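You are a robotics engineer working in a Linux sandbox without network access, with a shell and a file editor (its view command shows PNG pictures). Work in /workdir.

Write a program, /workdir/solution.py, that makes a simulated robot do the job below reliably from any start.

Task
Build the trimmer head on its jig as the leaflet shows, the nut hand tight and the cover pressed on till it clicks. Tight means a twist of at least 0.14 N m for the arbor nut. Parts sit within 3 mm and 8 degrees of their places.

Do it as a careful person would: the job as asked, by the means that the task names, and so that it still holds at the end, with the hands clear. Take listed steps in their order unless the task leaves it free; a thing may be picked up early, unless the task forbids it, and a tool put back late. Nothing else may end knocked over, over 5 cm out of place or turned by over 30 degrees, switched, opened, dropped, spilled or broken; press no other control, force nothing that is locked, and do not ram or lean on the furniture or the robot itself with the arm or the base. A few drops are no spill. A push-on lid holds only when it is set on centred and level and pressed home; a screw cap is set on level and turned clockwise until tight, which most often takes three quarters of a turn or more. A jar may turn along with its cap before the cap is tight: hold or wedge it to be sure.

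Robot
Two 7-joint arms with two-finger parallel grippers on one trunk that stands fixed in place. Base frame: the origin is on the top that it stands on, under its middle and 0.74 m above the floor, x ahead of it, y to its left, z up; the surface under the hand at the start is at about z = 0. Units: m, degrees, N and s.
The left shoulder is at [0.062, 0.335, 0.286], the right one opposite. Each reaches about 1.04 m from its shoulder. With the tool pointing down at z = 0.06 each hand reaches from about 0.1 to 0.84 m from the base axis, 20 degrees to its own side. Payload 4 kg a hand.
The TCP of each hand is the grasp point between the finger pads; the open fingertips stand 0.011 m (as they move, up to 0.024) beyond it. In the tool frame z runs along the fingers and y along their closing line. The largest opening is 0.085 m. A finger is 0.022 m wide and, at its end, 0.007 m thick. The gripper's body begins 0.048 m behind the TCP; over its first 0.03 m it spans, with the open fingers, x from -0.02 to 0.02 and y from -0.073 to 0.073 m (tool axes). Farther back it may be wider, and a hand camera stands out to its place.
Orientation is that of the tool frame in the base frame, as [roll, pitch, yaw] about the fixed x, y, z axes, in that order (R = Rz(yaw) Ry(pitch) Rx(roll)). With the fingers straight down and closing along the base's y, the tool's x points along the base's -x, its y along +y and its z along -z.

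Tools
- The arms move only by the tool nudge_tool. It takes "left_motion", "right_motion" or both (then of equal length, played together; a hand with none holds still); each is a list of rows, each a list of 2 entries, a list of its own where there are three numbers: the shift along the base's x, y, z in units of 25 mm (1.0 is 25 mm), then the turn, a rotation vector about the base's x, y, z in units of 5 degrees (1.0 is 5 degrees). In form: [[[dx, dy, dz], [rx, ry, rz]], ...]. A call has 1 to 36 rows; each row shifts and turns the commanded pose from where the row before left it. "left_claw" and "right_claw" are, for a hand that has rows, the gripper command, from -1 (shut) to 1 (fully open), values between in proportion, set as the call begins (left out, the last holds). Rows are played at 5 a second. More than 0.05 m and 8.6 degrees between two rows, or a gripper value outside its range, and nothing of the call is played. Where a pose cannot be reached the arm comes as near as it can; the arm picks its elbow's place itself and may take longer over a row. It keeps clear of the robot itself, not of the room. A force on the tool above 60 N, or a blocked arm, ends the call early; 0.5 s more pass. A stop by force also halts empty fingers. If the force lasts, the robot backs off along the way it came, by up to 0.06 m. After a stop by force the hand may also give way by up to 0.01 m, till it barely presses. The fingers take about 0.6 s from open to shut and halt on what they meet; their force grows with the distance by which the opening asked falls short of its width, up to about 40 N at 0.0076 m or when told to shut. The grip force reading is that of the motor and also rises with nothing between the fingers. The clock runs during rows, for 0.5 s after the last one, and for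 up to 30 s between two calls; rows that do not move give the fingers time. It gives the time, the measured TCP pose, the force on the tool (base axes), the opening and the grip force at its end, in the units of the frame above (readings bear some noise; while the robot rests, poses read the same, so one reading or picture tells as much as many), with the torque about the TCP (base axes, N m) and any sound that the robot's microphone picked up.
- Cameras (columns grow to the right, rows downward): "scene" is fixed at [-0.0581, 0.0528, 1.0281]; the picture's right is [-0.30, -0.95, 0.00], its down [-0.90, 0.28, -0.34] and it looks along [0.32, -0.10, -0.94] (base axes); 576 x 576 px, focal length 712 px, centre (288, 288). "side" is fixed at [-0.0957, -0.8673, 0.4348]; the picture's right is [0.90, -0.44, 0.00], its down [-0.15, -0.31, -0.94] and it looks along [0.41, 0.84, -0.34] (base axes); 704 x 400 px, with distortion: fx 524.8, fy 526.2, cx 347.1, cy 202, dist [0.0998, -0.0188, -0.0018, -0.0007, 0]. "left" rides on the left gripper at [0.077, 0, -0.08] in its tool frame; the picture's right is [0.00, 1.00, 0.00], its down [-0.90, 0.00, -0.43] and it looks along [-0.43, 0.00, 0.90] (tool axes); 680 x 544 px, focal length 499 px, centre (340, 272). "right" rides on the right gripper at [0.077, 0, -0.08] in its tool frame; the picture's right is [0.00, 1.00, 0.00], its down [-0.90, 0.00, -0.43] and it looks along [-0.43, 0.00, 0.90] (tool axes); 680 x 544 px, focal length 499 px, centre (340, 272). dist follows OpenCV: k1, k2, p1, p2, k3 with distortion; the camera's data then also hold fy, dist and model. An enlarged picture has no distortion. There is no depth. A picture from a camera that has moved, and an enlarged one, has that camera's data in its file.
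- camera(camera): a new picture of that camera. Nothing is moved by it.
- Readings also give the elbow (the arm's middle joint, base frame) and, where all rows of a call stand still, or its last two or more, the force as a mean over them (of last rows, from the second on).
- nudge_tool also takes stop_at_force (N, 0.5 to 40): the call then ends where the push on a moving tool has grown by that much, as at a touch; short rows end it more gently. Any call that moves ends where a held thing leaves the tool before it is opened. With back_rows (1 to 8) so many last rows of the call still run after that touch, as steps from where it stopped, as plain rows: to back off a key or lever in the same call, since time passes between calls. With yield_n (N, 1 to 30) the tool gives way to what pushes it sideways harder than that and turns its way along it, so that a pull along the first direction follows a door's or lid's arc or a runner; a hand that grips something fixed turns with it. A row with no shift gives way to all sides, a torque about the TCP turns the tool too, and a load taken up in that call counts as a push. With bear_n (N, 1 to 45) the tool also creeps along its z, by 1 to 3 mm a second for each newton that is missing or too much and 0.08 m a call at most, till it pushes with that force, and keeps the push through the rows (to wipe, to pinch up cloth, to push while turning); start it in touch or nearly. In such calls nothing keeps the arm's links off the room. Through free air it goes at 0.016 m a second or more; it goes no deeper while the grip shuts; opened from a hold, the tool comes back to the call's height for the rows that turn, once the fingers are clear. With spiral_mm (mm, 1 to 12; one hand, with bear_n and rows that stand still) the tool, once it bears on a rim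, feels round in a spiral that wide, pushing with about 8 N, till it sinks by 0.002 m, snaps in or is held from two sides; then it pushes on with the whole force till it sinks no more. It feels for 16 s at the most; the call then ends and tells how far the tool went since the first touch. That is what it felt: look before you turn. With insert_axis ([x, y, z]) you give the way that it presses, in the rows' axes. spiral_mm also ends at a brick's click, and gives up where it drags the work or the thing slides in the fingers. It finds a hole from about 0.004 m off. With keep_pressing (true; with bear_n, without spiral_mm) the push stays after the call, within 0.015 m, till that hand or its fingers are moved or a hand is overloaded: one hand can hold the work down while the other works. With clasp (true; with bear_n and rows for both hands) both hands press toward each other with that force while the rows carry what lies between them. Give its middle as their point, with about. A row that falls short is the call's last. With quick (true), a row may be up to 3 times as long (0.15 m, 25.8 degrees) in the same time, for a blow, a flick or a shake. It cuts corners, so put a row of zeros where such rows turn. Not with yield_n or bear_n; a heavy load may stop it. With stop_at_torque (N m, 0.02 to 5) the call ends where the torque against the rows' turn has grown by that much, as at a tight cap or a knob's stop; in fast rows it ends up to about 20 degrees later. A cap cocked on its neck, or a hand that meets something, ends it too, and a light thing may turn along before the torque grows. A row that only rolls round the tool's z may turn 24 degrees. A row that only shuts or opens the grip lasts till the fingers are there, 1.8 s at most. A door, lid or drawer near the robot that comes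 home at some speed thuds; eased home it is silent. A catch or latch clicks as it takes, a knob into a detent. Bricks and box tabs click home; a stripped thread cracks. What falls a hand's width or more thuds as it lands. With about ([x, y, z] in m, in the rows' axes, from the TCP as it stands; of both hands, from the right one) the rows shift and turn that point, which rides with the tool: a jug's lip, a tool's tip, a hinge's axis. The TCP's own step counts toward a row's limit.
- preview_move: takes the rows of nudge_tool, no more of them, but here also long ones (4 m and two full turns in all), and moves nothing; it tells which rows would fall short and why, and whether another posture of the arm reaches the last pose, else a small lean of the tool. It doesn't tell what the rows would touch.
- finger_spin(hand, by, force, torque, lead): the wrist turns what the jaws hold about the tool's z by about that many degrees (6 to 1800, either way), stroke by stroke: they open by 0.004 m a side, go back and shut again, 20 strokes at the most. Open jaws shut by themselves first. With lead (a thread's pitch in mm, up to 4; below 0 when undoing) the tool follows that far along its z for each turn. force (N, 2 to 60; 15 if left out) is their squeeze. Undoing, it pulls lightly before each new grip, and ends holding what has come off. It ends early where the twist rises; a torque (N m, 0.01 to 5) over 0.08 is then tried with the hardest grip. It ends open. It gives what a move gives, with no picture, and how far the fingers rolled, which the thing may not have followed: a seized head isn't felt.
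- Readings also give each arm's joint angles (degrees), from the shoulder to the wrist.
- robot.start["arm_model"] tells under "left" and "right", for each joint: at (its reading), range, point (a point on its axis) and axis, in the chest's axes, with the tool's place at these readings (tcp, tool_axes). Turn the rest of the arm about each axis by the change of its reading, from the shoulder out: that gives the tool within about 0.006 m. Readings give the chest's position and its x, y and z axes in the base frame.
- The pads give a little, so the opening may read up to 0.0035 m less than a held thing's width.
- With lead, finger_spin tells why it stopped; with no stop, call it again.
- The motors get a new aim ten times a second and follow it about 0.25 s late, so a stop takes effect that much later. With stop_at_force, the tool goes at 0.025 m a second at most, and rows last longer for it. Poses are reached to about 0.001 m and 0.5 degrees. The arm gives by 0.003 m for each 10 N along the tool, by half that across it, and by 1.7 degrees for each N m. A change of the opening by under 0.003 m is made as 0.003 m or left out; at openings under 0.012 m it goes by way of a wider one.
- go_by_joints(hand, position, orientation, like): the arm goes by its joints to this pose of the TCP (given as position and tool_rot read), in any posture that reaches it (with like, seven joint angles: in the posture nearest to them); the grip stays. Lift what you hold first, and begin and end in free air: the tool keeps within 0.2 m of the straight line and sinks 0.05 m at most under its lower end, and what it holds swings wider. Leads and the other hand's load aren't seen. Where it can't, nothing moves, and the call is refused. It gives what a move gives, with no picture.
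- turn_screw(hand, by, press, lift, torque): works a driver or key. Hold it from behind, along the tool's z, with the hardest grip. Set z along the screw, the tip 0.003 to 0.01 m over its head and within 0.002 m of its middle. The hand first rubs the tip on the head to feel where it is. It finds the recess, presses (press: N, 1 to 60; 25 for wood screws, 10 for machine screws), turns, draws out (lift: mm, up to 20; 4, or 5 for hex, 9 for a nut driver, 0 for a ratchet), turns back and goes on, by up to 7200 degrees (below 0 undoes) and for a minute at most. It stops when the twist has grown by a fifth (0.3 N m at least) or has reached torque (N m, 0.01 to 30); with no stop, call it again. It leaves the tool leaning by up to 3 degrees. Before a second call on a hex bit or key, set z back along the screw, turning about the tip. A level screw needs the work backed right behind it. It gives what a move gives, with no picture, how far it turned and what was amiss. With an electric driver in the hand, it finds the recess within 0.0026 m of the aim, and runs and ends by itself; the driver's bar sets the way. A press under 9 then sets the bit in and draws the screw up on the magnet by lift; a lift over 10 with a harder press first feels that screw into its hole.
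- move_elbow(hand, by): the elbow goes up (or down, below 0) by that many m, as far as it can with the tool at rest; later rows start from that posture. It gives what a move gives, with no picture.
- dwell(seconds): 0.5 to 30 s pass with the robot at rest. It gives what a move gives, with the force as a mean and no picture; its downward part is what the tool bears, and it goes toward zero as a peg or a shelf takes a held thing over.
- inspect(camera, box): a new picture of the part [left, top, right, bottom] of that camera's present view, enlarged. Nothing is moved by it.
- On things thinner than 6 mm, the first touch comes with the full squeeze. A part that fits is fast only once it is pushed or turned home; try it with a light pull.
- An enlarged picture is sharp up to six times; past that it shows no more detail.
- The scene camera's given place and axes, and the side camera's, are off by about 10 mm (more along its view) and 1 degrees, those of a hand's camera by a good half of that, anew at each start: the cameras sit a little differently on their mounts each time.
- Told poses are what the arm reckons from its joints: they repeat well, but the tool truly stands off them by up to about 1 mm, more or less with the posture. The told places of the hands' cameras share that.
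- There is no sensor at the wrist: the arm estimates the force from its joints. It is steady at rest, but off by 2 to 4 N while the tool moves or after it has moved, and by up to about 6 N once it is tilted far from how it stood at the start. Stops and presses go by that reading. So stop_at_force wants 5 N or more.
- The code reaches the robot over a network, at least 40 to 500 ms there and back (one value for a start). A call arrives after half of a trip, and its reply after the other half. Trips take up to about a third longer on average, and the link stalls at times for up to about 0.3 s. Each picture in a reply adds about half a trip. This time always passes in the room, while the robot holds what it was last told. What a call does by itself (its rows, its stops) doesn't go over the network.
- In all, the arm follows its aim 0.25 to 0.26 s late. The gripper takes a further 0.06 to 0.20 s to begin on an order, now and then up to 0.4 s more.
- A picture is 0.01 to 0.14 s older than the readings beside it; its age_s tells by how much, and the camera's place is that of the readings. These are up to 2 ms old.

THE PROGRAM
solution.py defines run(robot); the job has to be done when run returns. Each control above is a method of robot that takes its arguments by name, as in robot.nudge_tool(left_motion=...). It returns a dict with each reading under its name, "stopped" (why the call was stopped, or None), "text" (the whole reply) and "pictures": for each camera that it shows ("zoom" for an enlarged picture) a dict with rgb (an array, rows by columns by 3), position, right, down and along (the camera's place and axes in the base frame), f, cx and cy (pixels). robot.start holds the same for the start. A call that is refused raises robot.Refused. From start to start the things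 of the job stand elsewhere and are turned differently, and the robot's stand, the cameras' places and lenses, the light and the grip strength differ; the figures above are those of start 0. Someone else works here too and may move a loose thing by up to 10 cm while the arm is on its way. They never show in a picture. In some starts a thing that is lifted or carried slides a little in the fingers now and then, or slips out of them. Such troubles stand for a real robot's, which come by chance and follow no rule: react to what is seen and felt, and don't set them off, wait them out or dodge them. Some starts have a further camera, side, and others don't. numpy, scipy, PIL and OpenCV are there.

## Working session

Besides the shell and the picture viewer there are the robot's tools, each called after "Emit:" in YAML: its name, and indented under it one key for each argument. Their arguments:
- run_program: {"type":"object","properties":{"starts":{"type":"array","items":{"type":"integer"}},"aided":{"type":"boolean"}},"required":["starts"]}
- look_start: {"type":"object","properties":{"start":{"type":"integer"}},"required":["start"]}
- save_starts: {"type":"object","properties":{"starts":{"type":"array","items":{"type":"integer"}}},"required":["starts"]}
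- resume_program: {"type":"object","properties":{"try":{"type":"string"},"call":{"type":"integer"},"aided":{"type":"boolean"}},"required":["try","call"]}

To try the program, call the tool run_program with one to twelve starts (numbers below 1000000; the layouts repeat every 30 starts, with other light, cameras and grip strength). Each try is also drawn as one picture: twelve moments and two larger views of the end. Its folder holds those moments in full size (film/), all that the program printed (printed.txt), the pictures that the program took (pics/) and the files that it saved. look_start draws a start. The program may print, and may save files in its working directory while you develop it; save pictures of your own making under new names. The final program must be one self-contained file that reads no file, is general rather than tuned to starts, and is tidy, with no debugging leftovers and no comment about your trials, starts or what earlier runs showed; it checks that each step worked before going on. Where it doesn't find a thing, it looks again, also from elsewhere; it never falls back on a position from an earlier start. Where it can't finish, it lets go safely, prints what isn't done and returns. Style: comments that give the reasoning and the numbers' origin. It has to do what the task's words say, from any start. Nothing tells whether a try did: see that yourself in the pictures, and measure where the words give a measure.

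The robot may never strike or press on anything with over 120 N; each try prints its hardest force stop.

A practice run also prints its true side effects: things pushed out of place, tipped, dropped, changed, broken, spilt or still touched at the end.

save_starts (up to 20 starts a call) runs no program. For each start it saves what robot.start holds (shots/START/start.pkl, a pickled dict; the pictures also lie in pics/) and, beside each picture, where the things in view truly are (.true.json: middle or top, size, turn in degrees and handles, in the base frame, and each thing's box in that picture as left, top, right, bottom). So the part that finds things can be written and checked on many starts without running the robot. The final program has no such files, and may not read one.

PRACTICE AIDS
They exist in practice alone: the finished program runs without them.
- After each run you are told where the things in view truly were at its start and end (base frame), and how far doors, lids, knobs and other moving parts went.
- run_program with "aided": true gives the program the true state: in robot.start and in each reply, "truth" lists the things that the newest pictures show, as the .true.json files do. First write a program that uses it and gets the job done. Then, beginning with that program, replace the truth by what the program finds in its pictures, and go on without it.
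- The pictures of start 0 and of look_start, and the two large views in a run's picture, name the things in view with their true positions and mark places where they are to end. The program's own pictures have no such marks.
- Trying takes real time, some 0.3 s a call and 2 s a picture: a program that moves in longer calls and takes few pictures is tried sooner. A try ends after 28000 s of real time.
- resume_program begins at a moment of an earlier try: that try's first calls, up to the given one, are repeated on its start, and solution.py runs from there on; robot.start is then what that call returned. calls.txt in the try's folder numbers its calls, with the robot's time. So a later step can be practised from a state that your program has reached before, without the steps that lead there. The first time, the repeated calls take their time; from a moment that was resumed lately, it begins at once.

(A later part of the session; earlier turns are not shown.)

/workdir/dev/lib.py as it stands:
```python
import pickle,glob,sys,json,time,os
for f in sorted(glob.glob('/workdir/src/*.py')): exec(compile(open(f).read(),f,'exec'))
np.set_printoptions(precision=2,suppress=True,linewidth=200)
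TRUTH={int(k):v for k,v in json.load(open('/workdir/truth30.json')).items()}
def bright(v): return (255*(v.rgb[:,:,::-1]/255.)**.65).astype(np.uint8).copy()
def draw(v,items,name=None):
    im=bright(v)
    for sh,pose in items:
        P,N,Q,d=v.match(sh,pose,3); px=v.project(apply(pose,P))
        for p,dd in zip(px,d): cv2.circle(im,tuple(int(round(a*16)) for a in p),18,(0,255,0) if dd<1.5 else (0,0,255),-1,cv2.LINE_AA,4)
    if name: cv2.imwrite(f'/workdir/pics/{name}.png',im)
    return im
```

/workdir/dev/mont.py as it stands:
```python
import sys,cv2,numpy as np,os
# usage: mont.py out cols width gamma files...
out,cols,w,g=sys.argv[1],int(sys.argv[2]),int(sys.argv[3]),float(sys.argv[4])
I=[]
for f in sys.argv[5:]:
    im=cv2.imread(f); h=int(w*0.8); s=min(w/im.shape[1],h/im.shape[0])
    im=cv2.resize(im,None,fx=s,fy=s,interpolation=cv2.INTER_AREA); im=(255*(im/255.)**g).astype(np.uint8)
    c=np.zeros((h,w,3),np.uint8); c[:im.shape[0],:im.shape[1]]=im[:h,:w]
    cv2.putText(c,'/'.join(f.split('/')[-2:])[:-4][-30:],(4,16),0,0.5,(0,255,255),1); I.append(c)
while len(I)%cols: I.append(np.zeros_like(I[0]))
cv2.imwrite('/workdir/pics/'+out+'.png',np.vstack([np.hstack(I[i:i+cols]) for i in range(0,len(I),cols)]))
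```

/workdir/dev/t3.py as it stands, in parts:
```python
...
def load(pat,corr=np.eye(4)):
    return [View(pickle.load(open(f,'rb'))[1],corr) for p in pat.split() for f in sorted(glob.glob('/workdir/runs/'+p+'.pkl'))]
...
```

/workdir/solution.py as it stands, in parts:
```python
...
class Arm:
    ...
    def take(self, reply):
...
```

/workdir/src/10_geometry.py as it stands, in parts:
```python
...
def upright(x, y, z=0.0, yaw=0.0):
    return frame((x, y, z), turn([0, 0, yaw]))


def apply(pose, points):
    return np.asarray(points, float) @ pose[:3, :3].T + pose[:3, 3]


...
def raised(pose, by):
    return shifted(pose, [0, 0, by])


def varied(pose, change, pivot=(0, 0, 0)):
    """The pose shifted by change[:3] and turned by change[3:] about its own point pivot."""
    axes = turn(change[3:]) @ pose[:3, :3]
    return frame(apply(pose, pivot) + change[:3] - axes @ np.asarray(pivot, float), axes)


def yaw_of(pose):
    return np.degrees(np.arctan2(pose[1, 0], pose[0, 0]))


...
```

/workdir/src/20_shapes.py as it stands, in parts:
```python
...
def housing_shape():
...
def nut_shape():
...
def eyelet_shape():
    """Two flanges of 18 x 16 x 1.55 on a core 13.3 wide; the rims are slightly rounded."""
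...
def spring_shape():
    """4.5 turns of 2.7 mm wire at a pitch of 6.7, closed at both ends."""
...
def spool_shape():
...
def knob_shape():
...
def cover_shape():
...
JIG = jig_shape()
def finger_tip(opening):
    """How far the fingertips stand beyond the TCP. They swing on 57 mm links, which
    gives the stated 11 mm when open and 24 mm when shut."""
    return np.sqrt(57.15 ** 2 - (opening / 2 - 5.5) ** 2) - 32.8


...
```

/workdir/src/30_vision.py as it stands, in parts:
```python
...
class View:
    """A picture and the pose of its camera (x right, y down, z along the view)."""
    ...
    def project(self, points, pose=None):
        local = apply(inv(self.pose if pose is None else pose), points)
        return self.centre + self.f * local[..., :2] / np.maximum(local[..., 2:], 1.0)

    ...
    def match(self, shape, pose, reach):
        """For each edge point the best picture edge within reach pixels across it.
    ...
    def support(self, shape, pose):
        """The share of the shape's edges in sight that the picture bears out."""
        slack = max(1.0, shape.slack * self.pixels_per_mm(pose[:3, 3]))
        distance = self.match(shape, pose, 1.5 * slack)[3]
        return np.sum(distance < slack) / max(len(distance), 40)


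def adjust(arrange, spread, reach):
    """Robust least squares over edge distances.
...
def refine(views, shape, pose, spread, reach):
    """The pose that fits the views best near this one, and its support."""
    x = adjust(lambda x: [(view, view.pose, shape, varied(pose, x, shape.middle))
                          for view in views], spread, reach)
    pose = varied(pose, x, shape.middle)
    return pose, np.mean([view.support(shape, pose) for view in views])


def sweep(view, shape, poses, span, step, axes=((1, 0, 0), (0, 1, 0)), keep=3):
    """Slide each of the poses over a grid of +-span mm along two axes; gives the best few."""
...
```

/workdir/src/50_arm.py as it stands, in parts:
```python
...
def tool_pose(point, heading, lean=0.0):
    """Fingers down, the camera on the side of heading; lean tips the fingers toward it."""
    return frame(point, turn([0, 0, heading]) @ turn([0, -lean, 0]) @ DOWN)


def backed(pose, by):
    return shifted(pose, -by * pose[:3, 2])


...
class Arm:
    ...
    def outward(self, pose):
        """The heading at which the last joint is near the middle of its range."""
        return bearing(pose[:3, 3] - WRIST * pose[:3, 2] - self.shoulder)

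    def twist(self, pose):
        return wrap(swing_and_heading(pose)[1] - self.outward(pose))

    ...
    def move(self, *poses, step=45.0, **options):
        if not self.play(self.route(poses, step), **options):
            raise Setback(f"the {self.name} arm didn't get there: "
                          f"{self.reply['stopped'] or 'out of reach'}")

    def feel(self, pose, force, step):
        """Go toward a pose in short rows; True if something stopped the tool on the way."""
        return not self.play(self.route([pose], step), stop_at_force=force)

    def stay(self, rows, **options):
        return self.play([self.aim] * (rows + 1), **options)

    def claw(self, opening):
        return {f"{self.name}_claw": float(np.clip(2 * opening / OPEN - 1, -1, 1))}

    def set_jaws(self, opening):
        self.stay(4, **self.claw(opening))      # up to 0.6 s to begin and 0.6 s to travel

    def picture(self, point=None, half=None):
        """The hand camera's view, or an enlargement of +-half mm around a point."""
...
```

```bash
cd /workdir && cat > dev/mech.py <<'E'
import pickle,os,time
np.set_printoptions(precision=2,suppress=True,linewidth=200)
SH=dict(housing=housing_shape(),nut=nut_shape(),eyelet=eyelet_shape(),spring=spring_shape(),spool=spool_shape(),knob=knob_shape(),cover=cover_shape())
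OFF=dict(housing=-90,eyelet=-90,nut=30)
def bright(v): return (255*(v.rgb[:,:,::-1]/255.)**.65).astype(np.uint8).copy()
N=[0]
def draw(v,items,name):
    im=bright(v)
    for sh,pose in items:
        P,_,Q,d=v.match(sh,pose,3); px=v.project(apply(pose,P))
        for p,dd in zip(px,d): cv2.circle(im,tuple(int(round(a*16)) for a in p),18,(0,255,0) if dd<1.5 else (0,0,255),-1,cv2.LINE_AA,4)
    N[0]+=1; cv2.imwrite(f'{N[0]:02d}_{name}.png',im)
def P6(p): return np.r_[p[:3,3],Rotation.from_matrix(p[:3,:3]).as_euler('ZYX',True)[::-1]]
def truth_of(T,name):
    return [upright(*(1000*np.array(t['centre'][:2])),1000*t['foot_top_z'][0],t['yaw']+OFF.get(name,0)) for t in T if t['name'].endswith(name)]
def show(robot,*names):
    for t in robot.camera(camera='scene')['truth']:
        if t['name'].split()[-1] in names: print('   truth',t['name'],t['centre'],t['foot_top_z'],t['yaw'],t['tilt'],{k:v for k,v in t.items() if k not in('name','centre','foot_top_z','yaw','tilt','box','size')})
def say(a,tag):
    r=a.reply; extra={k:v for k,v in r.items() if not k.startswith(('left_','right_','chest')) and k not in('text','pictures','truth','time_s') and v}
    print(tag,r['time_s'],a.pose[:3,3],'F',a.force,'T',a.torque,'w',round(float(a.opening),1),extra,[l for l in r['text'].split('\n') if not l.startswith(('left_','right_','chest','time_s'))])
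def calibrate(a,jig):
    V=[];out=a.outward(tool_pose(jig[:3,3],0))
    for dh,lean,d in ((-120,0,120),(-40,15,100),(40,-15,170),(120,0,120)):
        p=backed(tool_pose(jig[:3,3]+[0,0,20],out+dh,lean),d)
        a.move(*([raised(p,150)] if not V else []),p); v=a.picture(jig[:3,3]+[0,0,20],90)
        q=sweep(v,JIG,[varied(jig,[0,0,z,0,0,y]) for y in(-4,-2,0,2,4) for z in (-5,0,5)],16,1)[0]
        q,s=refine([v],JIG,q,[3,3,5,1,1,2],3); V.append((v,q))
    from scipy.optimize import least_squares
    pts=np.array([[65,65,10],[-65,65,10],[65,-65,10],[-65,-65,10],[0,0,67]]); sp=np.array([6,6,6,1,1,1,20,20,1,.01,.01,10])
    x=least_squares(lambda x:np.r_[np.concatenate([(apply(v.told@varied(np.eye(4),x[:6])@inv(v.told)@q,pts)-apply(varied(jig,x[6:]),pts)).ravel() for v,q in V]),.3*x/sp],np.zeros(12)).x
    c0=varied(np.eye(4),x[:6]);J0=varied(jig,x[6:])
    x=adjust(lambda x:[(v,v.told@c0@varied(np.eye(4),x[:6]),JIG,varied(J0,x[6:])) for v,_ in V],[3,3,3,1,1,1,3,3,.1,0,0,2],1.0)
    a.correction=c0@varied(np.eye(4),x[:6]); a.jig=varied(J0,x[6:])
    print(a.name,'cal',P6(a.correction),P6(a.jig),[round(v.support(JIG,a.jig),2) for v,_ in V])
def park(a):
    p=tool_pose(a.shoulder*[1,1,0]+[300,0,400],0); a.move(raised(a.aim,max(0,340-a.aim[2,3])),p)
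# grip: point (x,y in part), tips' z, width, opening before, headings (part frame)
GR=dict(housing=((50,0),20,5,24,(90,270)),nut=((0,0),5,19,36,range(0,360,60)),eyelet=((0,0),5,7,22,(0,180)),spring=((0,0),10,34,52,range(0,360,20)),
  spool=((0,0),24.5,24,42,range(0,360,20)),knob=((0,0),6,44,62,range(0,360,20)),cover=((0,0),9.5,51.6,68,range(0,360,20)))
def measure(a,name,p,span,tag,spread=None):
    sh=SH[name]; v=a.picture(apply(p,sh.middle),sh.radius*1.2+span+4)
    ys=(-4,0,4) if name in OFF else (0,)
    q=sweep(v,sh,[varied(p,[0,0,0,0,0,y]) for y in ys],span,span/8)[0]
    q,s=refine([v],sh,q,spread or [2,2,0,0,0,3*(name in OFF or name=='spring')],max(.8,span/4)); draw(v,[(sh,q)],name+'_'+tag)
    print(' ',name,tag,P6(q),round(s,2)); return q,v
def pick(a,name,p,twist=0,tip=None,pt=None):
    xy,tz,w,op,hs=GR[name]; tz=tip or tz; xy=pt or xy
    def g(p,h): return p@tool_pose([*xy,tz+finger_tip(w)],h)
    h=min(hs,key=lambda h:abs(a.twist(g(p,h))-twist))
    a.move(raised(a.aim,max(0,200-a.aim[2,3])),raised(g(p,h),170),raised(g(p,h),90),**a.claw(op))
    p,_=measure(a,name,p,4,'far'); a.move(raised(g(p,h),SH[name].height-tz+8)); p,_=measure(a,name,p,2,'near')
    a.move(g(p,h),step=10); say(a,'down'); a.set_jaws(0); say(a,'shut'); hold=inv(a.pose)@p; print('  hold0',P6(hold))
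    a.move(raised(a.aim,20),step=10); a.move(raised(a.aim,110),step=25); say(a,'lift')
    q,v=measure(a,name,a.pose@hold,2,'held',[1,1,.3,1,1,2*(name in OFF)]); hold=inv(v.told@inv(a.mount))@q; print('  hold1',P6(hold)); return hold
def hover(a,name,hold,seats,up,base):
    seat=min(seats,key=lambda s:abs(a.twist(s@inv(hold)))); goal=seat@inv(hold)
    a.move(raised(goal,up+30),step=30); a.move(raised(goal,up),step=10)
    v=a.picture(); v.screens.append((SH[name],a.pose@hold))
    b,s=refine([v],base[0],base[1],[1,1,.3,0,0,1],1.5); draw(v,[(base[0],b)],name+'_base'); print('  base',P6(b)-P6(base[1]),round(s,2))
    q,v=measure(a,name,a.pose@hold,1.5,'hover',[1,1,.3,1,1,2*(name in OFF)]); print('  err',P6(inv(seat)@q),'tool',a.pose[:3,3]-a.aim[:3,3])
    return goal
def boot(robot,S,jig):
    A={n:Arm(robot,n) for n in('left','right')}; f=f'/workdir/dev/state{S}.pkl'
    if robot.start['time_s']<.1:
        for a in A.values(): park(a)
        if not os.path.exists(f):
            T=robot.camera(camera='scene')['truth']
            for a in A.values(): calibrate(a,jig); park(a)
            pickle.dump((T,{n:(a.correction,a.jig) for n,a in A.items()},{n:robot.start['pictures'][n] for n in A},{n:a.mount for n,a in A.items()}),open(f,'wb'))
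    T,C,_,M=pickle.load(open(f,'rb'))
    for n,a in A.items(): a.correction,a.jig=C[n]; a.mount=M[n]
    return A['left'],A['right'],T
def prestart(robot,S):
    if robot.start['time_s']>.1:
        d=pickle.load(open(f'/workdir/shots/{S}/start.pkl','rb'))
        robot.start['pictures']=d['pictures']; robot.start.setdefault('arm_model',d['arm_model'])
E
cat > dev/m1.py <<'E'
def run(robot):
    prestart(robot,26)
    L,R,T=boot(robot,26,upright(JX,JY,0,JW))
    a=R;J=a.jig
    hold=pick(a,'housing',truth_of(T,'housing')[0])
    goal=hover(a,'housing',hold,[J@upright(0,0,45,y) for y in(0,180)],26,(JIG,J))
    a.feel(raised(goal,-3),8,3); say(a,'feel'); print(a.pose[:3,3]-goal[:3,3]); show(robot,'housing')
    a.stay(5,bear_n=12); say(a,'bear'); print(a.pose[:3,3]-goal[:3,3]); show(robot,'housing')
    a.set_jaws(20); a.move(raised(a.aim,60)); show(robot,'housing')
    measure(a,'housing',J@upright(0,0,45),3,'seated',[1,1,2,1,1,2])
E
python3 - <<'E'
exec(open('/workdir/dev/lib.py').read())
d=pickle.load(open('runs/009_start26/data.pkl','rb')); v=View(d['scene'])
q=sweep(v,JIG,[upright(290,30,0,y) for y in range(-20,21,4)],80,2)[0]; q,s=refine([v],JIG,q,[5,5,0,0,0,3],4); print(q[:3,3],yaw_of(q),s)
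for n,p in (('knob',(270,149)),('spool',(323,-89))):
    sh=globals()[n+'_shape'](); print(sweep(v,sh,[upright(*p)],40,1)[0][:2,3]-p)
E
```

```text
[295.59  62.97   0.  ] 0.08341084311896027 0.7748091603053435
[-10.  14.]
[-9. 13.]
```

```bash
cd /workdir && sed -i 's/JX,JY,0,JW/305,49.5,0,0/' dev/m1.py && cat src/*.py dev/mech.py dev/m1.py > solution.py
```

```text
(no output)
```

Emit:
run_program:
  starts: [26]
  aided: true

```text
start 26: the program ran to its end; ended at 78 s after 42 calls; force stops 0; side effects: none; picture: runs/010_start26/film.png
truly, at the start (base frame, m): head housing middle [0.405, 0.192, 0.018], turned -28.0 degrees; line eyelet middle [0.38, 0.058, 0.008], turned 47.0 degrees; line eyelet middle [0.211, -0.222, 0.008], turned 74.0 degrees; head spring middle [0.158, 0.094, 0.012], turned 90.0 degrees; wound spool middle [0.323, -0.089, 0.018], turned 12.0 degrees; bump knob middle [0.27, 0.149, 0.014], turned 5.0 degrees; arbor nut middle [0.288, 0.24, 0.008], turned -133.0 degrees; head cover middle [0.519, -0.173, 0.01], turned 100.0 degrees; leaflet middle [0.597, 0.127, 0.133], turned -91.0 degrees
truly, at the end (base frame, m): head housing middle [0.305, 0.05, 0.063], turned 90.0 degrees; line eyelet middle [0.38, 0.058, 0.008], turned 47.0 degrees; line eyelet middle [0.211, -0.222, 0.008], turned 74.0 degrees; head spring middle [0.158, 0.094, 0.012], turned 90.0 degrees; wound spool middle [0.323, -0.089, 0.018], turned 12.0 degrees; bump knob middle [0.27, 0.149, 0.014], turned 5.0 degrees; arbor nut middle [0.288, 0.24, 0.008], turned -133.0 degrees; head cover middle [0.519, -0.173, 0.01], turned 100.0 degrees; leaflet middle [0.597, 0.127, 0.133], turned -91.0 degrees
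left cal [ 1.93 -5.03 -5.57 -0.25 -0.52  0.43] [305.11  50.28  -0.56   0.     0.    -0.18] [np.float64(0.82), np.float64(0.85), np.float64(0.9), np.float64(0.94)]
right cal [ 1.3  -0.38  1.47 -0.34  0.2   0.39] [304.86  49.92   0.85  -0.    -0.     0.3 ] [np.float64(0.84), np.float64(0.77), np.float64(0.81), np.float64(0.73)]
  housing far [ 404.32  192.66    0.      0.      0.   -117.25] 0.88
  housing near [ 404.3   192.35    0.      0.      0.   -116.91] 0.63
down 58.6 [381.6 147.   42.8] F [ 0.1 -0.5 -1.4] T [-0.03  0.01  0.05] w 24.0 {"right joints allow a turn about the tool's z of": [130.0, -300.0]} ["right joints allow a turn about the tool's z of: [130.0, -300.0]"]
shut 60.4 [381.5 146.8  42.6] F [-0.1 -0.4 -1.3] T [ 0.02 -0.01  0.12] w 5.1 {"right joints allow a turn about the tool's z of": [130.0, -300.0]} ["right joints allow a turn about the tool's z of: [130.0, -300.0]"]
  hold0 [  -0.36  -51.01   42.51 -180.     -0.1    89.91]
lift 63.3 [381.5 147.3 173.5] F [ 0.7 -0.8 -1.4] T [0.12 0.15 0.06] w 5.1 {"right joints allow a turn about the tool's z of": [120.0, -300.0]} ["right joints allow a turn about the tool's z of: [120.0, -300.0]"]
  housing held [ 403.28  191.47  130.92   -0.19   -0.03 -116.73] 0.78
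  hold1 [ -0.33 -49.33  42.24 179.72  -0.11  89.8 ]
  base [-0.14 -0.03  0.    0.    0.    0.08] 0.87
  housing hover [304.76  50.02  70.64   0.13  -0.01   0.1 ] 0.82
  err [-0.09  0.1  24.79  0.13 -0.   -0.19] tool [-0.11 -0.22 -1.38]
feel 71.7 [354.8  49.7  87.1] F [ 0.9 -1.   5.2] T [-0.08  0.16  0.2 ] w 5.1 {"right joints allow a turn about the tool's z of": [260.0, -190.0]} ["right joints allow a turn about the tool's z of: [260.0, -190.0]"]
[ 0.69 -0.42 -1.08]
   truth head housing [0.306, 0.05, 0.063] [0.045, 0.082] 89.0 1 {}
bear 73.5 [355.3  50.   86.7] F [ 1.9 -3.1 11.5] T [-0.13  0.34  0.27] w 5.1 {"right joints allow a turn about the tool's z of": [260.0, -190.0]} ["right joints allow a turn about the tool's z of: [260.0, -190.0]"]
[ 1.19 -0.12 -1.48]
   truth head housing [0.306, 0.05, 0.063] [0.044, 0.083] 90.0 2 {}
   truth head housing [0.305, 0.05, 0.063] [0.045, 0.081] 90.0 0 {}
  housing seated [305.32  49.52  45.67  -0.12   0.01  -0.09] 0.9
```

```bash
cd /workdir && sed -i "s/if not l.startswith(('left_','right_','chest','time_s'))/if not l.startswith(('left','right','chest','time_s'))/; s/if not k.startswith(('left_','right_','chest'))/if not k.startswith(('left','right','chest'))/" dev/mech.py && cat > dev/m2.py <<'E'
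def run(robot):
    prestart(robot,26)
    L,R,T=boot(robot,26,None)
    a=R;J=a.jig; H=J@upright(0,0,45)
    hold=pick(a,'nut',truth_of(T,'nut')[0])
    goal=hover(a,'nut',hold,[J@upright(0,0,53,y) for y in range(0,360,20)],20,(SH['housing'],H))
    a.feel(raised(goal,-3),6,3); say(a,'feel'); print(a.pose[:3,3]-goal[:3,3]); show(robot,'nut')
    a.stay(5,bear_n=6); say(a,'bear'); print(a.pose[:3,3]-goal[:3,3]); show(robot,'nut')
    for by in (180,720,1800,1800):
        a.take(robot.finger_spin(hand=a.name,by=by,lead=1.5,torque=0.25)); a.aim=a.pose; say(a,'spin'); print(a.pose[:3,3]-goal[:3,3]); show(robot,'nut')
        if a.reply['stopped']: break
    a.set_jaws(30); a.move(raised(a.aim,40)); show(robot,'nut')
    draw(a.picture(J[:3,3]+[0,0,60],30),[],'nut')
E
cat src/*.py dev/mech.py dev/m2.py > solution.py; python3 dev/mont.py m0 3 500 1 runs/010_start26/0*.png
```

```text
(no output)
```

Emit:
resume_program:
  try: "010_start26"
  call: 42
  aided: true

```text
start 26: the program ran to its end; ended at 273 s after 29 calls; force stops 0; side effects: none; picture: runs/011_start26/film.png
truly, at the start (base frame, m): head housing middle [0.405, 0.192, 0.018], turned -28.0 degrees; line eyelet middle [0.38, 0.058, 0.008], turned 47.0 degrees; line eyelet middle [0.211, -0.222, 0.008], turned 74.0 degrees; head spring middle [0.158, 0.094, 0.012], turned 90.0 degrees; wound spool middle [0.323, -0.089, 0.018], turned 12.0 degrees; bump knob middle [0.27, 0.149, 0.014], turned 5.0 degrees; arbor nut middle [0.288, 0.24, 0.008], turned -133.0 degrees; head cover middle [0.519, -0.173, 0.01], turned 100.0 degrees; leaflet middle [0.597, 0.127, 0.133], turned -91.0 degrees
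truly, at the end (base frame, m): head housing middle [0.305, 0.05, 0.063], turned 90.0 degrees; line eyelet middle [0.38, 0.058, 0.008], turned 47.0 degrees; line eyelet middle [0.211, -0.222, 0.008], turned 74.0 degrees; head spring middle [0.158, 0.094, 0.012], turned 90.0 degrees; wound spool middle [0.323, -0.089, 0.018], turned 12.0 degrees; bump knob middle [0.27, 0.149, 0.014], turned 5.0 degrees; arbor nut middle [0.305, 0.05, 0.061], turned -152.0 degrees; head cover middle [0.519, -0.173, 0.01], turned 100.0 degrees; leaflet middle [0.597, 0.127, 0.133], turned -91.0 degrees
28.5] F [ 1.4 -0.2 -0.2] T [-0.04 -0.01  0.1 ] w 18.9 {} []
  hold0 [  -0.34   -0.19   28.5  -179.8    -0.2  -179.85]
lift 87.2 [287.5 240.2 159.4] F [ 0.4 -0.6 -0.8] T [ 0.18 -0.04  0.1 ] w 18.9 {} []
  nut held [ 287.57  240.42  130.89   -0.25   -0.04 -101.87] 0.92
  hold1 [  0.26   0.22  28.17 179.93  -0.16 179.68]
  base [ 0.66 -0.03 -0.3   0.    0.   -0.39] 0.87
  nut hover [ 304.93   49.46   73.45   -0.2    -0.37 -119.52] 0.93
  err [ 0.37  0.29 19.6  -0.2  -0.37  0.18] tool [ 0.25 -0.2  -0.52]
feel 93.4 [304.9  50.1  89.2] F [ 1.2 -1.2  0.2] T [0.18 0.21 0.13] w 18.9 {'stopped': "stopped in row 7 (right hand): the force on the tool changed by as much as was asked; the commanded pose now lies on the row's line, as far along as the tool got", 'stopped in row 7 (right hand)': "the force on the tool changed by as much as was asked; the commanded pose now lies on the row's line, as far along as the tool got"} ["stopped in row 7 (right hand): the force on the tool changed by as much as was asked; the commanded pose now lies on the row's line, as far along as the tool got"]
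[0.35 0.2  7.18]
   truth arbor nut [0.305, 0.05, 0.069] [0.06, 0.077] -150.0 0 {}
bear 95.2 [304.9  50.1  89.2] F [ 0.5 -2.8  6.5] T [0.14 0.24 0.12] w 18.9 {} []
[0.35 0.2  7.18]
   truth arbor nut [0.305, 0.05, 0.068] [0.06, 0.076] -150.0 0 {}
spin 104.5 [305.2  50.3  85.7] F [ 1.1  0.7 -0.6] T [-0.11  0.14  0.14] w 29.1 {'fingers rolled': 180.0, 'strokes': 2} ['fingers rolled: 180.0', 'strokes: 2']
[0.65 0.4  3.68]
   truth arbor nut [0.305, 0.05, 0.068] [0.06, 0.076] 30.0 0 {}
spin 162.0 [305.5  50.2  83.6] F [-0.2 -0.8 -0.1] T [ 0.22 -0.07  0.12] w 29.1 {'fingers rolled': 720.0, 'strokes': 5} ['fingers rolled: 720.0', 'strokes: 5']
[0.95 0.3  1.58]
   truth arbor nut [0.305, 0.05, 0.065] [0.057, 0.073] 29.0 0 {}
spin 232.6 [304.7  49.8  80.7] F [ 1.2 -0.4 -1. ] T [0.13 0.16 0.1 ] w 29.1 {'fingers rolled': 930.0, 'strokes': 6} ['fingers rolled: 930.0', 'strokes: 6']
[ 0.15 -0.1  -1.32]
   truth arbor nut [0.305, 0.05, 0.062] [0.054, 0.07] 178.0 0 {}
spin 270.4 [305.1  49.5  80. ] F [ 0.2 -0.9 -0.6] T [0.11 0.   0.07] w 29.1 {'stopped': 'the twist at the wrist rose to the torque asked for', 'fingers rolled': 322.0, 'strokes': 4} ['fingers rolled: 322.0', 'strokes: 4', 'stopped: the twist at the wrist rose to the torque asked for']
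[ 0.55 -0.4  -2.02]
   truth arbor nut [0.305, 0.05, 0.061] [0.053, 0.069] -152.0 0 {}
   truth arbor nut [0.305, 0.05, 0.061] [0.053, 0.069] -152.0 0 {}
```

View /workdir/pics/m0.png

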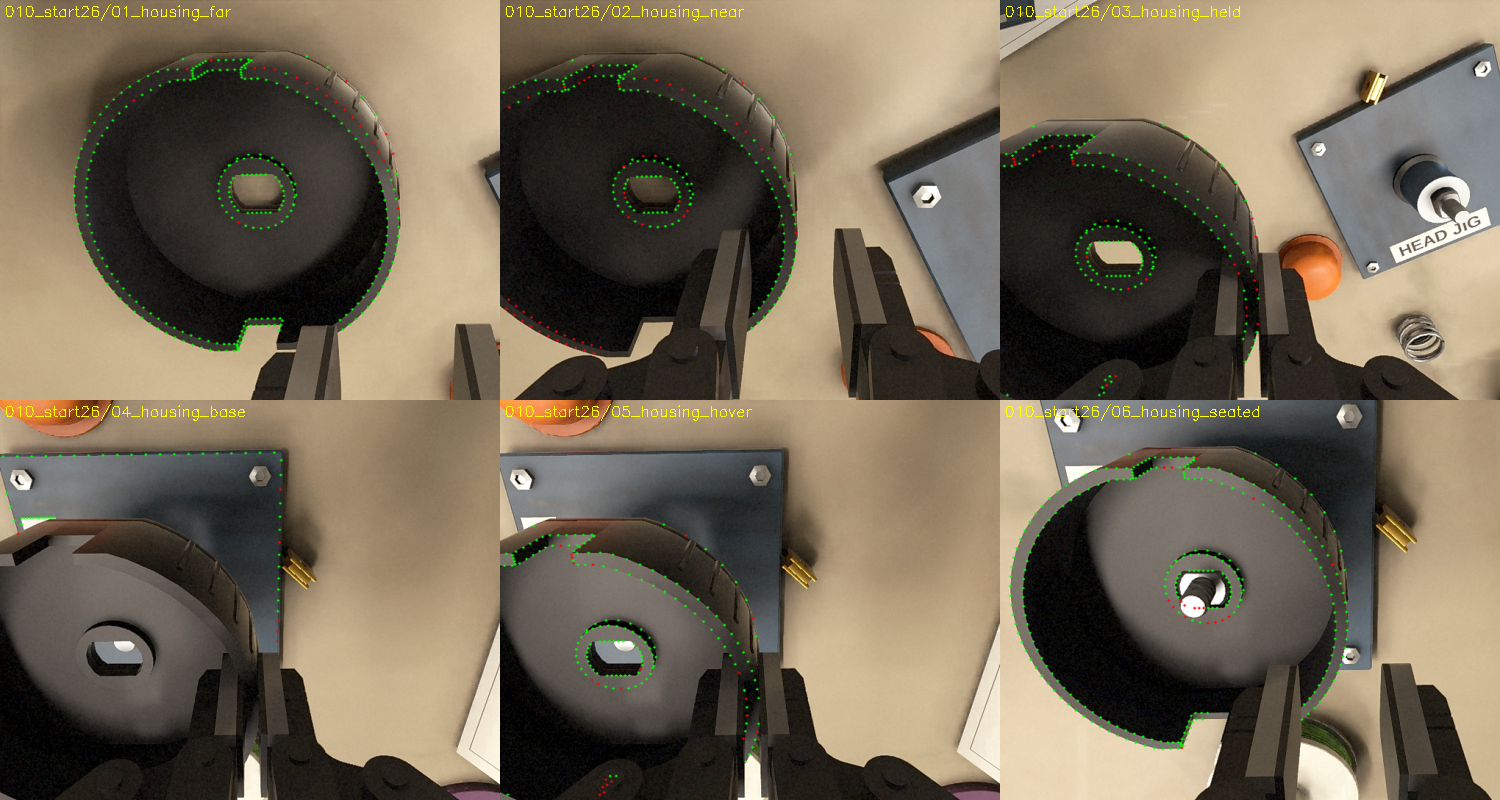

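```bash
cd /workdir && tail -2 runs/011_start26/calls.txt; python3 - <<'E'
s=open('dev/mech.py').read()
a=s.index('def say'); b=s.index('def calibrate')
s=s[:a]+'''def say(a,tag):
    r=a.reply; extra={k[:40]:str(v)[:110] for k,v in r.items() if not k.startswith(('left','right','chest','stopped in')) and k not in('text','pictures','truth','time_s') and v}
    print(tag,r['time_s'],a.pose[:3,3],'F',a.force,'T',a.torque,'w',round(float(a.opening),1),extra or '')
'''+s[b:]
s=s.replace("say(a,'down'); ","").replace("; say(a,'lift')","")
open('dev/mech.py','w').write(s)
E
cat > dev/m3.py <<'E'
def run(robot):
    prestart(robot,26)
    L,R,T=boot(robot,26,None)
    for a,i,side,tip in ((R,0,1,6),(L,1,-1,5)):
        J=a.jig; H=J@upright(0,0,45)
        hold=pick(a,'eyelet',sorted(truth_of(T,'eyelet'),key=lambda p:-p[0,3])[i],tip=10.8 if i==0 else 5)
        goal=hover(a,'eyelet',hold,[J@upright(0,48*side,65,y) for y in (0,180)],20,(SH['housing'],H))
        a.feel(raised(goal,-2),6,2); say(a,'feel'); print(a.pose[:3,3]-goal[:3,3]); show(robot,'eyelet')
        measure(a,'eyelet',a.pose@hold,2,'felt',[1,1,1,2,2,2])
        a.stay(8,bear_n=8); say(a,'bear'); print(a.pose[:3,3]-goal[:3,3]); show(robot,'eyelet')
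        measure(a,'eyelet',a.pose@hold,2,'borne',[1,1,1,2,2,2])
        a.set_jaws(20); a.move(raised(a.aim,30)); show(robot,'eyelet')
        measure(a,'eyelet',J@upright(0,48*side,65),2,'seated',[1,1,1,2,2,2])
        park(a)
E
cat src/*.py dev/mech.py dev/m3.py > solution.py
```

```text
70 273.1 s camera
71 273.2 s inspect
```

Emit:
resume_program:
  try: "011_start26"
  call: 68
  aided: true

```text
start 26: the program ran to its end; ended at 336 s after 48 calls; force stops 0; side effects: none; picture: runs/012_start26/film.png
truly, at the start (base frame, m): head housing middle [0.405, 0.192, 0.018], turned -28.0 degrees; line eyelet middle [0.38, 0.058, 0.008], turned 47.0 degrees; line eyelet middle [0.211, -0.222, 0.008], turned 74.0 degrees; head spring middle [0.158, 0.094, 0.012], turned 90.0 degrees; wound spool middle [0.323, -0.089, 0.018], turned 12.0 degrees; bump knob middle [0.27, 0.149, 0.014], turned 5.0 degrees; arbor nut middle [0.288, 0.24, 0.008], turned -133.0 degrees; head cover middle [0.519, -0.173, 0.01], turned 100.0 degrees; leaflet middle [0.597, 0.127, 0.133], turned -91.0 degrees
truly, at the end (base frame, m): head housing middle [0.305, 0.05, 0.063], turned 90.0 degrees; line eyelet middle [0.38, 0.058, 0.008], turned 47.0 degrees; line eyelet middle [0.305, 0.002, 0.073], turned 90.0 degrees; head spring middle [0.158, 0.094, 0.012], turned 90.0 degrees; wound spool middle [0.323, -0.089, 0.018], turned 12.0 degrees; bump knob middle [0.27, 0.149, 0.014], turned 5.0 degrees; arbor nut middle [0.305, 0.05, 0.061], turned -152.0 degrees; head cover middle [0.519, -0.173, 0.01], turned 100.0 degrees; leaflet middle [0.597, 0.127, 0.133], turned -91.0 degrees
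78.39    0.47 -179.03]
  eyelet held [383.88  65.97 106.52   1.61  -0.47 -39.87] 0.0
  hold1 [   3.57    9.79   58.68 -178.35    0.47  177.  ]
  base [ 0.86  0.11 -0.32 -0.    0.    0.33] 0.81
  eyelet hover [ 302.24   96.75   84.49   -0.02   -0.05 -175.73] 0.45
  err [ 2.38  1.16 18.64 -0.02 -0.05  3.98] tool [-0.73 -0.58 -1.37]
feel 295.1 [300.5 105.6 122.3] F [ 1.6 -0.7  0. ] T [0.11 0.14 0.15] w 0.0 
[-0.53 -0.58 -2.47]
   truth line eyelet [0.38, 0.058, 0.008] [0.0, 0.016] 47.0 0 {}
   truth line eyelet [0.211, -0.222, 0.008] [0.0, 0.016] 74.0 0 {}
  eyelet felt [ 304.4    97.22   63.3     0.05   -0.26 -179.68] 0.4
bear 297.8 [301.4 106.2  99.2] F [-1.3 -2.4  7.8] T [0.   0.02 0.12] w 0.0 
[  0.37   0.02 -25.57]
   truth line eyelet [0.38, 0.058, 0.008] [0.0, 0.016] 47.0 0 {}
   truth line eyelet [0.211, -0.222, 0.008] [0.0, 0.016] 74.0 0 {}
  eyelet borne [ 305.11   96.96   40.27   -0.33    0.17 -178.64] 0.44
   truth line eyelet [0.38, 0.058, 0.008] [0.0, 0.016] 47.0 0 {}
   truth line eyelet [0.211, -0.222, 0.008] [0.0, 0.016] 74.0 0 {}
  eyelet seated [304.5   97.13  65.78  -0.46   0.34   0.67] 0.39
  eyelet far [ 211.61 -222.52    0.      0.      0.    -16.57] 1.0
  eyelet near [ 211.81 -222.42    0.      0.      0.    -16.57] 1.0
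shut 315.1 [ 211.7 -222.2   28.3] F [-1.   1.1  2. ] T [-0.21 -0.27 -0.24] w 7.2 
  hold0 [   0.17    0.08   28.3  -179.8    -0.      0.17]
  eyelet held [ 211.9  -222.66  130.42    0.22   -0.22  -16.79] 0.85
  hold1 [  -0.15    0.11   28.56 -179.66    0.1     0.4 ]
  base [ 0.44 -0.11  0.11  0.    0.    0.45] 0.76
  eyelet hover [305.37   2.49  84.15  -0.35  -0.09  -0.44] 0.83
  err [ 0.41  0.22 19.71 -0.35 -0.09 -0.26] tool [ 0.34  0.34 -0.3 ]
feel 325.7 [305.9   2.1  93.5] F [-0.6  0.5  6.4] T [ 0.22 -0.13 -0.02] w 7.2 
[ 0.74 -0.46  0.5 ]
   truth line eyelet [0.38, 0.058, 0.008] [0.0, 0.016] 47.0 0 {}
   truth line eyelet [0.305, 0.002, 0.073] [0.065, 0.081] 90.0 1 {}
  eyelet felt [305.95   1.63  65.06  -0.27  -0.12  -0.28] 0.77
bear 328.3 [306.    2.1  93.5] F [-1.1  1.   8.8] T [ 0.23 -0.13 -0.02] w 7.2 
[ 0.84 -0.46  0.5 ]
   truth line eyelet [0.38, 0.058, 0.008] [0.0, 0.016] 47.0 0 {}
   truth line eyelet [0.305, 0.002, 0.073] [0.065, 0.081] 90.0 1 {}
  eyelet borne [305.84   1.57  64.96  -0.29  -0.03  -0.28] 0.69
   truth line eyelet [0.38, 0.058, 0.008] [0.0, 0.016] 47.0 0 {}
   truth line eyelet [0.305, 0.002, 0.073] [0.065, 0.081] 90.0 0 {}
  eyelet seated [305.67   1.99  64.93   0.09   0.22  -0.22] 0.92
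```

```bash
cd /workdir && head -c 1500 runs/012_start26/printed.txt; python3 dev/mont.py m0 4 450 1 runs/012_start26/0[1-8]*.png runs/012_start26/1[3-6]*.png
```

```text
  eyelet far [380.17  57.82   0.     0.     0.   -42.91] 0.97
  eyelet near [379.91  57.86   0.     0.     0.   -43.05] 0.95
shut 282.8 [376.8  49.9  59.5] F [-10.3 -22.3  53.7] T [-0.34  1.2   0.53] w 0.0 
  hold0 [   2.51    9.65   59.28 -178.39    0.47 -179.03]
  eyelet held [383.88  65.97 106.52   1.61  -0.47 -39.87] 0.0
  hold1 [   3.57    9.79   58.68 -178.35    0.47  177.  ]
  base [ 0.86  0.11 -0.32 -0.    0.    0.33] 0.81
  eyelet hover [ 302.24   96.75   84.49   -0.02   -0.05 -175.73] 0.45
  err [ 2.38  1.16 18.64 -0.02 -0.05  3.98] tool [-0.73 -0.58 -1.37]
feel 295.1 [300.5 105.6 122.3] F [ 1.6 -0.7  0. ] T [0.11 0.14 0.15] w 0.0 
[-0.53 -0.58 -2.47]
   truth line eyelet [0.38, 0.058, 0.008] [0.0, 0.016] 47.0 0 {}
   truth line eyelet [0.211, -0.222, 0.008] [0.0, 0.016] 74.0 0 {}
  eyelet felt [ 304.4    97.22   63.3     0.05   -0.26 -179.68] 0.4
bear 297.8 [301.4 106.2  99.2] F [-1.3 -2.4  7.8] T [0.   0.02 0.12] w 0.0 
[  0.37   0.02 -25.57]
   truth line eyelet [0.38, 0.058, 0.008] [0.0, 0.016] 47.0 0 {}
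   truth line eyelet [0.211, -0.222, 0.008] [0.0, 0.016] 74.0 0 {}
  eyelet borne [ 305.11   96.96   40.27   -0.33    0.17 -178.64] 0.44
   truth line eyelet [0.38, 0.058, 0.008] [0.0, 0.016] 47.0 0 {}
   truth line eyelet [0.211, -0.222, 0.008] [0.0, 0.016] 74.0 0 {}
  eyelet seated [304.5   97.13  65.78  -0.46   0.34   0.67] 0.39
  eyelet far [ 211.61 -222.52    0.      0.      0.    -16.57] 1.0
  eyelet near [ 211.81 -222.42    0.      0.      0.    -16.57] 1
```

View /workdir/pics/m0.png

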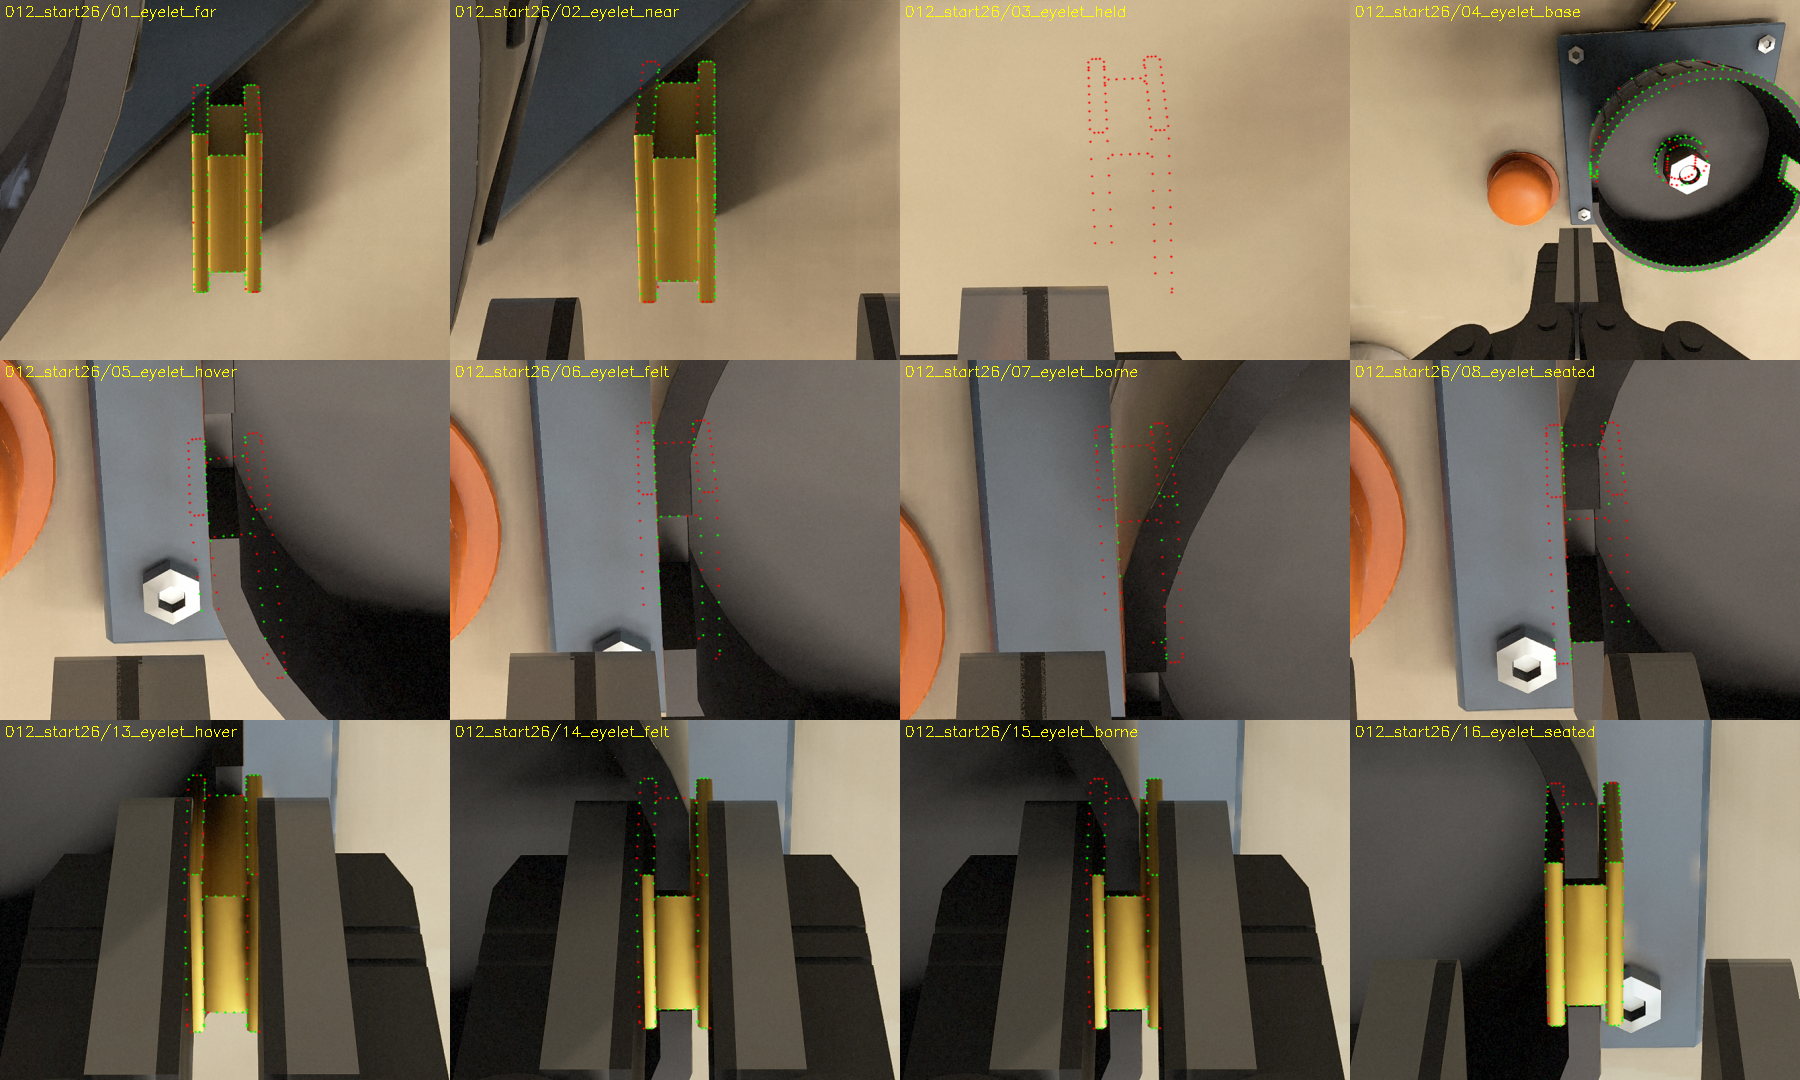

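```bash
cd /workdir && tail -1 runs/012_start26/calls.txt; python3 - <<'E'
s=open('dev/mech.py').read()
s=s.replace("tip=None,pt=None):","tip=None,pt=None,lean=0,hh=None):").replace("def g(p,h): return p@tool_pose([*xy,tz+finger_tip(w)],h)","hs=hh or hs\n    def g(p,h): return p@backed(tool_pose([*xy,tz],h,lean),finger_tip(w))")
s=s.replace("raised(g(p,h),170),raised(g(p,h),90)","backed(g(p,h),170),backed(g(p,h),90)").replace("a.move(raised(g(p,h),SH","a.move(backed(g(p,h),SH").replace("a.move(raised(a.aim,20),step=10); a.move(raised(a.aim,110),step=25)","a.move(backed(a.aim,20),step=10); a.move(backed(a.aim,110),step=25)")
open('dev/mech.py','w').write(s)
E
cat > dev/m4.py <<'E'
def run(robot):
    prestart(robot,26)
    L,R,T=boot(robot,26,None)
    a=R; J=a.jig; H=J@upright(0,0,45)
    p=max(truth_of(T,'eyelet'),key=lambda p:p[0,3])
    hold=pick(a,'eyelet',p,tip=9.5,lean=30,hh=(180,),pt=(-3,0))
    g=upright(430,-70,0,-43)@inv(hold); a.move(raised(g,100),raised(g,6)); a.feel(raised(g,-1),6,2); a.set_jaws(22); a.move(backed(a.aim,40))
    hold=pick(a,'eyelet',upright(430,-70,0,-43))
    goal=hover(a,'eyelet',hold,[J@upright(0,48,65,y) for y in (0,180)],20,(SH['housing'],H))
    a.feel(raised(goal,-2),6,2); say(a,'feel'); print(a.pose[:3,3]-goal[:3,3])
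    a.set_jaws(20); a.move(raised(a.aim,30)); show(robot,'eyelet')
    for name,z,op in (('spring',49,46),('spool',55,36)):
        hold=pick(a,name,truth_of(T,name)[0])
        goal=hover(a,name,hold,[J@upright(0,0,z,y) for y in range(0,360,20)],30,(SH['housing'],H))
        a.feel(raised(goal,-8),6,2); say(a,'feel'); print(a.pose[:3,3]-goal[:3,3]); show(robot,name,'spring')
        a.stay(8,bear_n=12); say(a,'bear'); print(a.pose[:3,3]-goal[:3,3]); show(robot,name)
        a.set_jaws(op); a.move(raised(a.aim,50)); show(robot,name)
        measure(a,name,J@upright(0,0,z,yaw_of(a.pose@hold)),2,'seated',[1,1,3,2,2,2])
E
cat src/*.py dev/mech.py dev/m4.py > solution.py
```

```text
116 335.6 s nudge_tool
```

Emit:
resume_program:
  try: "012_start26"
  call: 116
  aided: true

```text
start 26: the program ran to its end; ended at 435 s after 72 calls; force stops 0; side effects: none; picture: runs/013_start26/film.png
truly, at the start (base frame, m): head housing middle [0.405, 0.192, 0.018], turned -28.0 degrees; line eyelet middle [0.38, 0.058, 0.008], turned 47.0 degrees; line eyelet middle [0.211, -0.222, 0.008], turned 74.0 degrees; head spring middle [0.158, 0.094, 0.012], turned 90.0 degrees; wound spool middle [0.323, -0.089, 0.018], turned 12.0 degrees; bump knob middle [0.27, 0.149, 0.014], turned 5.0 degrees; arbor nut middle [0.288, 0.24, 0.008], turned -133.0 degrees; head cover middle [0.519, -0.173, 0.01], turned 100.0 degrees; leaflet middle [0.597, 0.127, 0.133], turned -91.0 degrees
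truly, at the end (base frame, m): head housing middle [0.305, 0.05, 0.063], turned 90.0 degrees; line eyelet middle [0.306, 0.098, 0.084], turned 90.0 degrees; line eyelet middle [0.305, 0.002, 0.073], turned 90.0 degrees; head spring middle [0.305, 0.05, 0.061], turned 82.0 degrees; wound spool middle [0.305, 0.049, 0.071], turned 20.0 degrees; bump knob middle [0.27, 0.149, 0.014], turned 5.0 degrees; arbor nut middle [0.305, 0.05, 0.061], turned -152.0 degrees; head cover middle [0.519, -0.173, 0.01], turned 100.0 degrees; leaflet middle [0.597, 0.127, 0.133], turned -91.0 degrees
  truth line eyelet [0.306, 0.098, 0.084] [0.072, 0.096] 90.0 46 {}
   truth line eyelet [0.305, 0.002, 0.073] [0.065, 0.081] 90.0 0 {}
  spring far [157.87  94.12   0.     0.     0.    89.95] 0.95
  spring near [157.99  94.27   0.     0.     0.    89.42] 0.93
shut 388.2 [157.2  94.4  33.5] F [-0.3 -1.2  0.5] T [ 0.2  -0.06  0.12] w 34.5 
  hold0 [   0.05    0.66   33.5  -179.74   -0.12  -20.22]
  spring held [157.37  93.8  130.28   0.31   0.33  89.42] 0.95
  hold1 [  -0.2     0.13   33.13 -179.45   -0.47  -20.17]
  base [ 0.65  0.06 -0.33 -0.   -0.    0.29] 0.67
  spring hover [303.11  49.55  80.5   -0.26   0.5   80.37] 0.97
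  err [-0.66  1.66 30.65 -0.26  0.5   0.07] tool [-1.68  0.06  0.52]
feel 400.7 [302.9  50.8  86.4] F [ 1.2 -0.9  0.9] T [0.13 0.22 0.11] w 34.5 {'stopped': 'stopped in row 17 (right hand): the force on the tool changed by as much as was asked; the commanded pose now '}
[-1.58  0.86  3.42]
   truth head spring [0.303, 0.051, 0.065] [0.053, 0.077] 81.0 0 {}
bear 403.1 [303.   51.1  86.3] F [-0.6 -3.2 11.4] T [-0.03  0.18  0.07] w 34.5 
[-1.48  1.16  3.32]
   truth head spring [0.303, 0.051, 0.065] [0.053, 0.077] 81.0 1 {}
   truth head spring [0.305, 0.05, 0.061] [0.049, 0.073] 82.0 0 {}
  spring seated [305.01  50.03  49.72   0.16   0.34  80.69] 0.87
  spool far [322.88 -89.05   0.     0.     0.    12.  ] 0.91
  spool near [323.24 -88.54   0.     0.     0.    12.  ] 0.81
shut 415.1 [323.7 -88.2  47.1] F [ 0.  -1.5 10.6] T [ 0.05 -0.04 -0.02] w 23.7 
  hold0 [ -0.88  -0.16  47.09 179.74  -0.31  40.1 ]
  spool held [323.23 -89.06 125.86  -0.24   0.71  12.  ] 0.87
  hold1 [ -0.45   0.18  46.84 179.58  -0.85  40.09]
  base [ 0.51  0.03 -0.18 -0.    0.    0.17] 0.7
  spool hover [305.19  49.53  79.74   0.17  -0.02  20.41] 0.87
  err [ 0.17 -0.49 23.89  0.17 -0.02  0.11] tool [ 0.71 -0.75 -6.39]
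feel 427.4 [304.7  48.7 100.7] F [ 0.1 -0.2  0.8] T [0.   0.02 0.18] w 23.7 {'stopped': 'stopped in row 17 (right hand): the force on the tool changed by as much as was asked; the commanded pose now '}
[ 0.31 -1.15 -1.99]
   truth head spring [0.305, 0.05, 0.061] [0.049, 0.073] 82.0 0 {}
   truth wound spool [0.305, 0.049, 0.071] [0.053, 0.089] 20.0 1 {}
bear 429.8 [304.9  48.9 100.6] F [-1.4 -2.3 11.2] T [-0.15  0.11  0.18] w 23.7 
[ 0.51 -0.95 -2.09]
   truth wound spool [0.305, 0.049, 0.071] [0.054, 0.089] 20.0 0 {}
   truth wound spool [0.305, 0.049, 0.071] [0.054, 0.089] 20.0 0 {}
  spool seated [305.12  48.93  54.07  -0.08   0.31  20.71] 0.75
```

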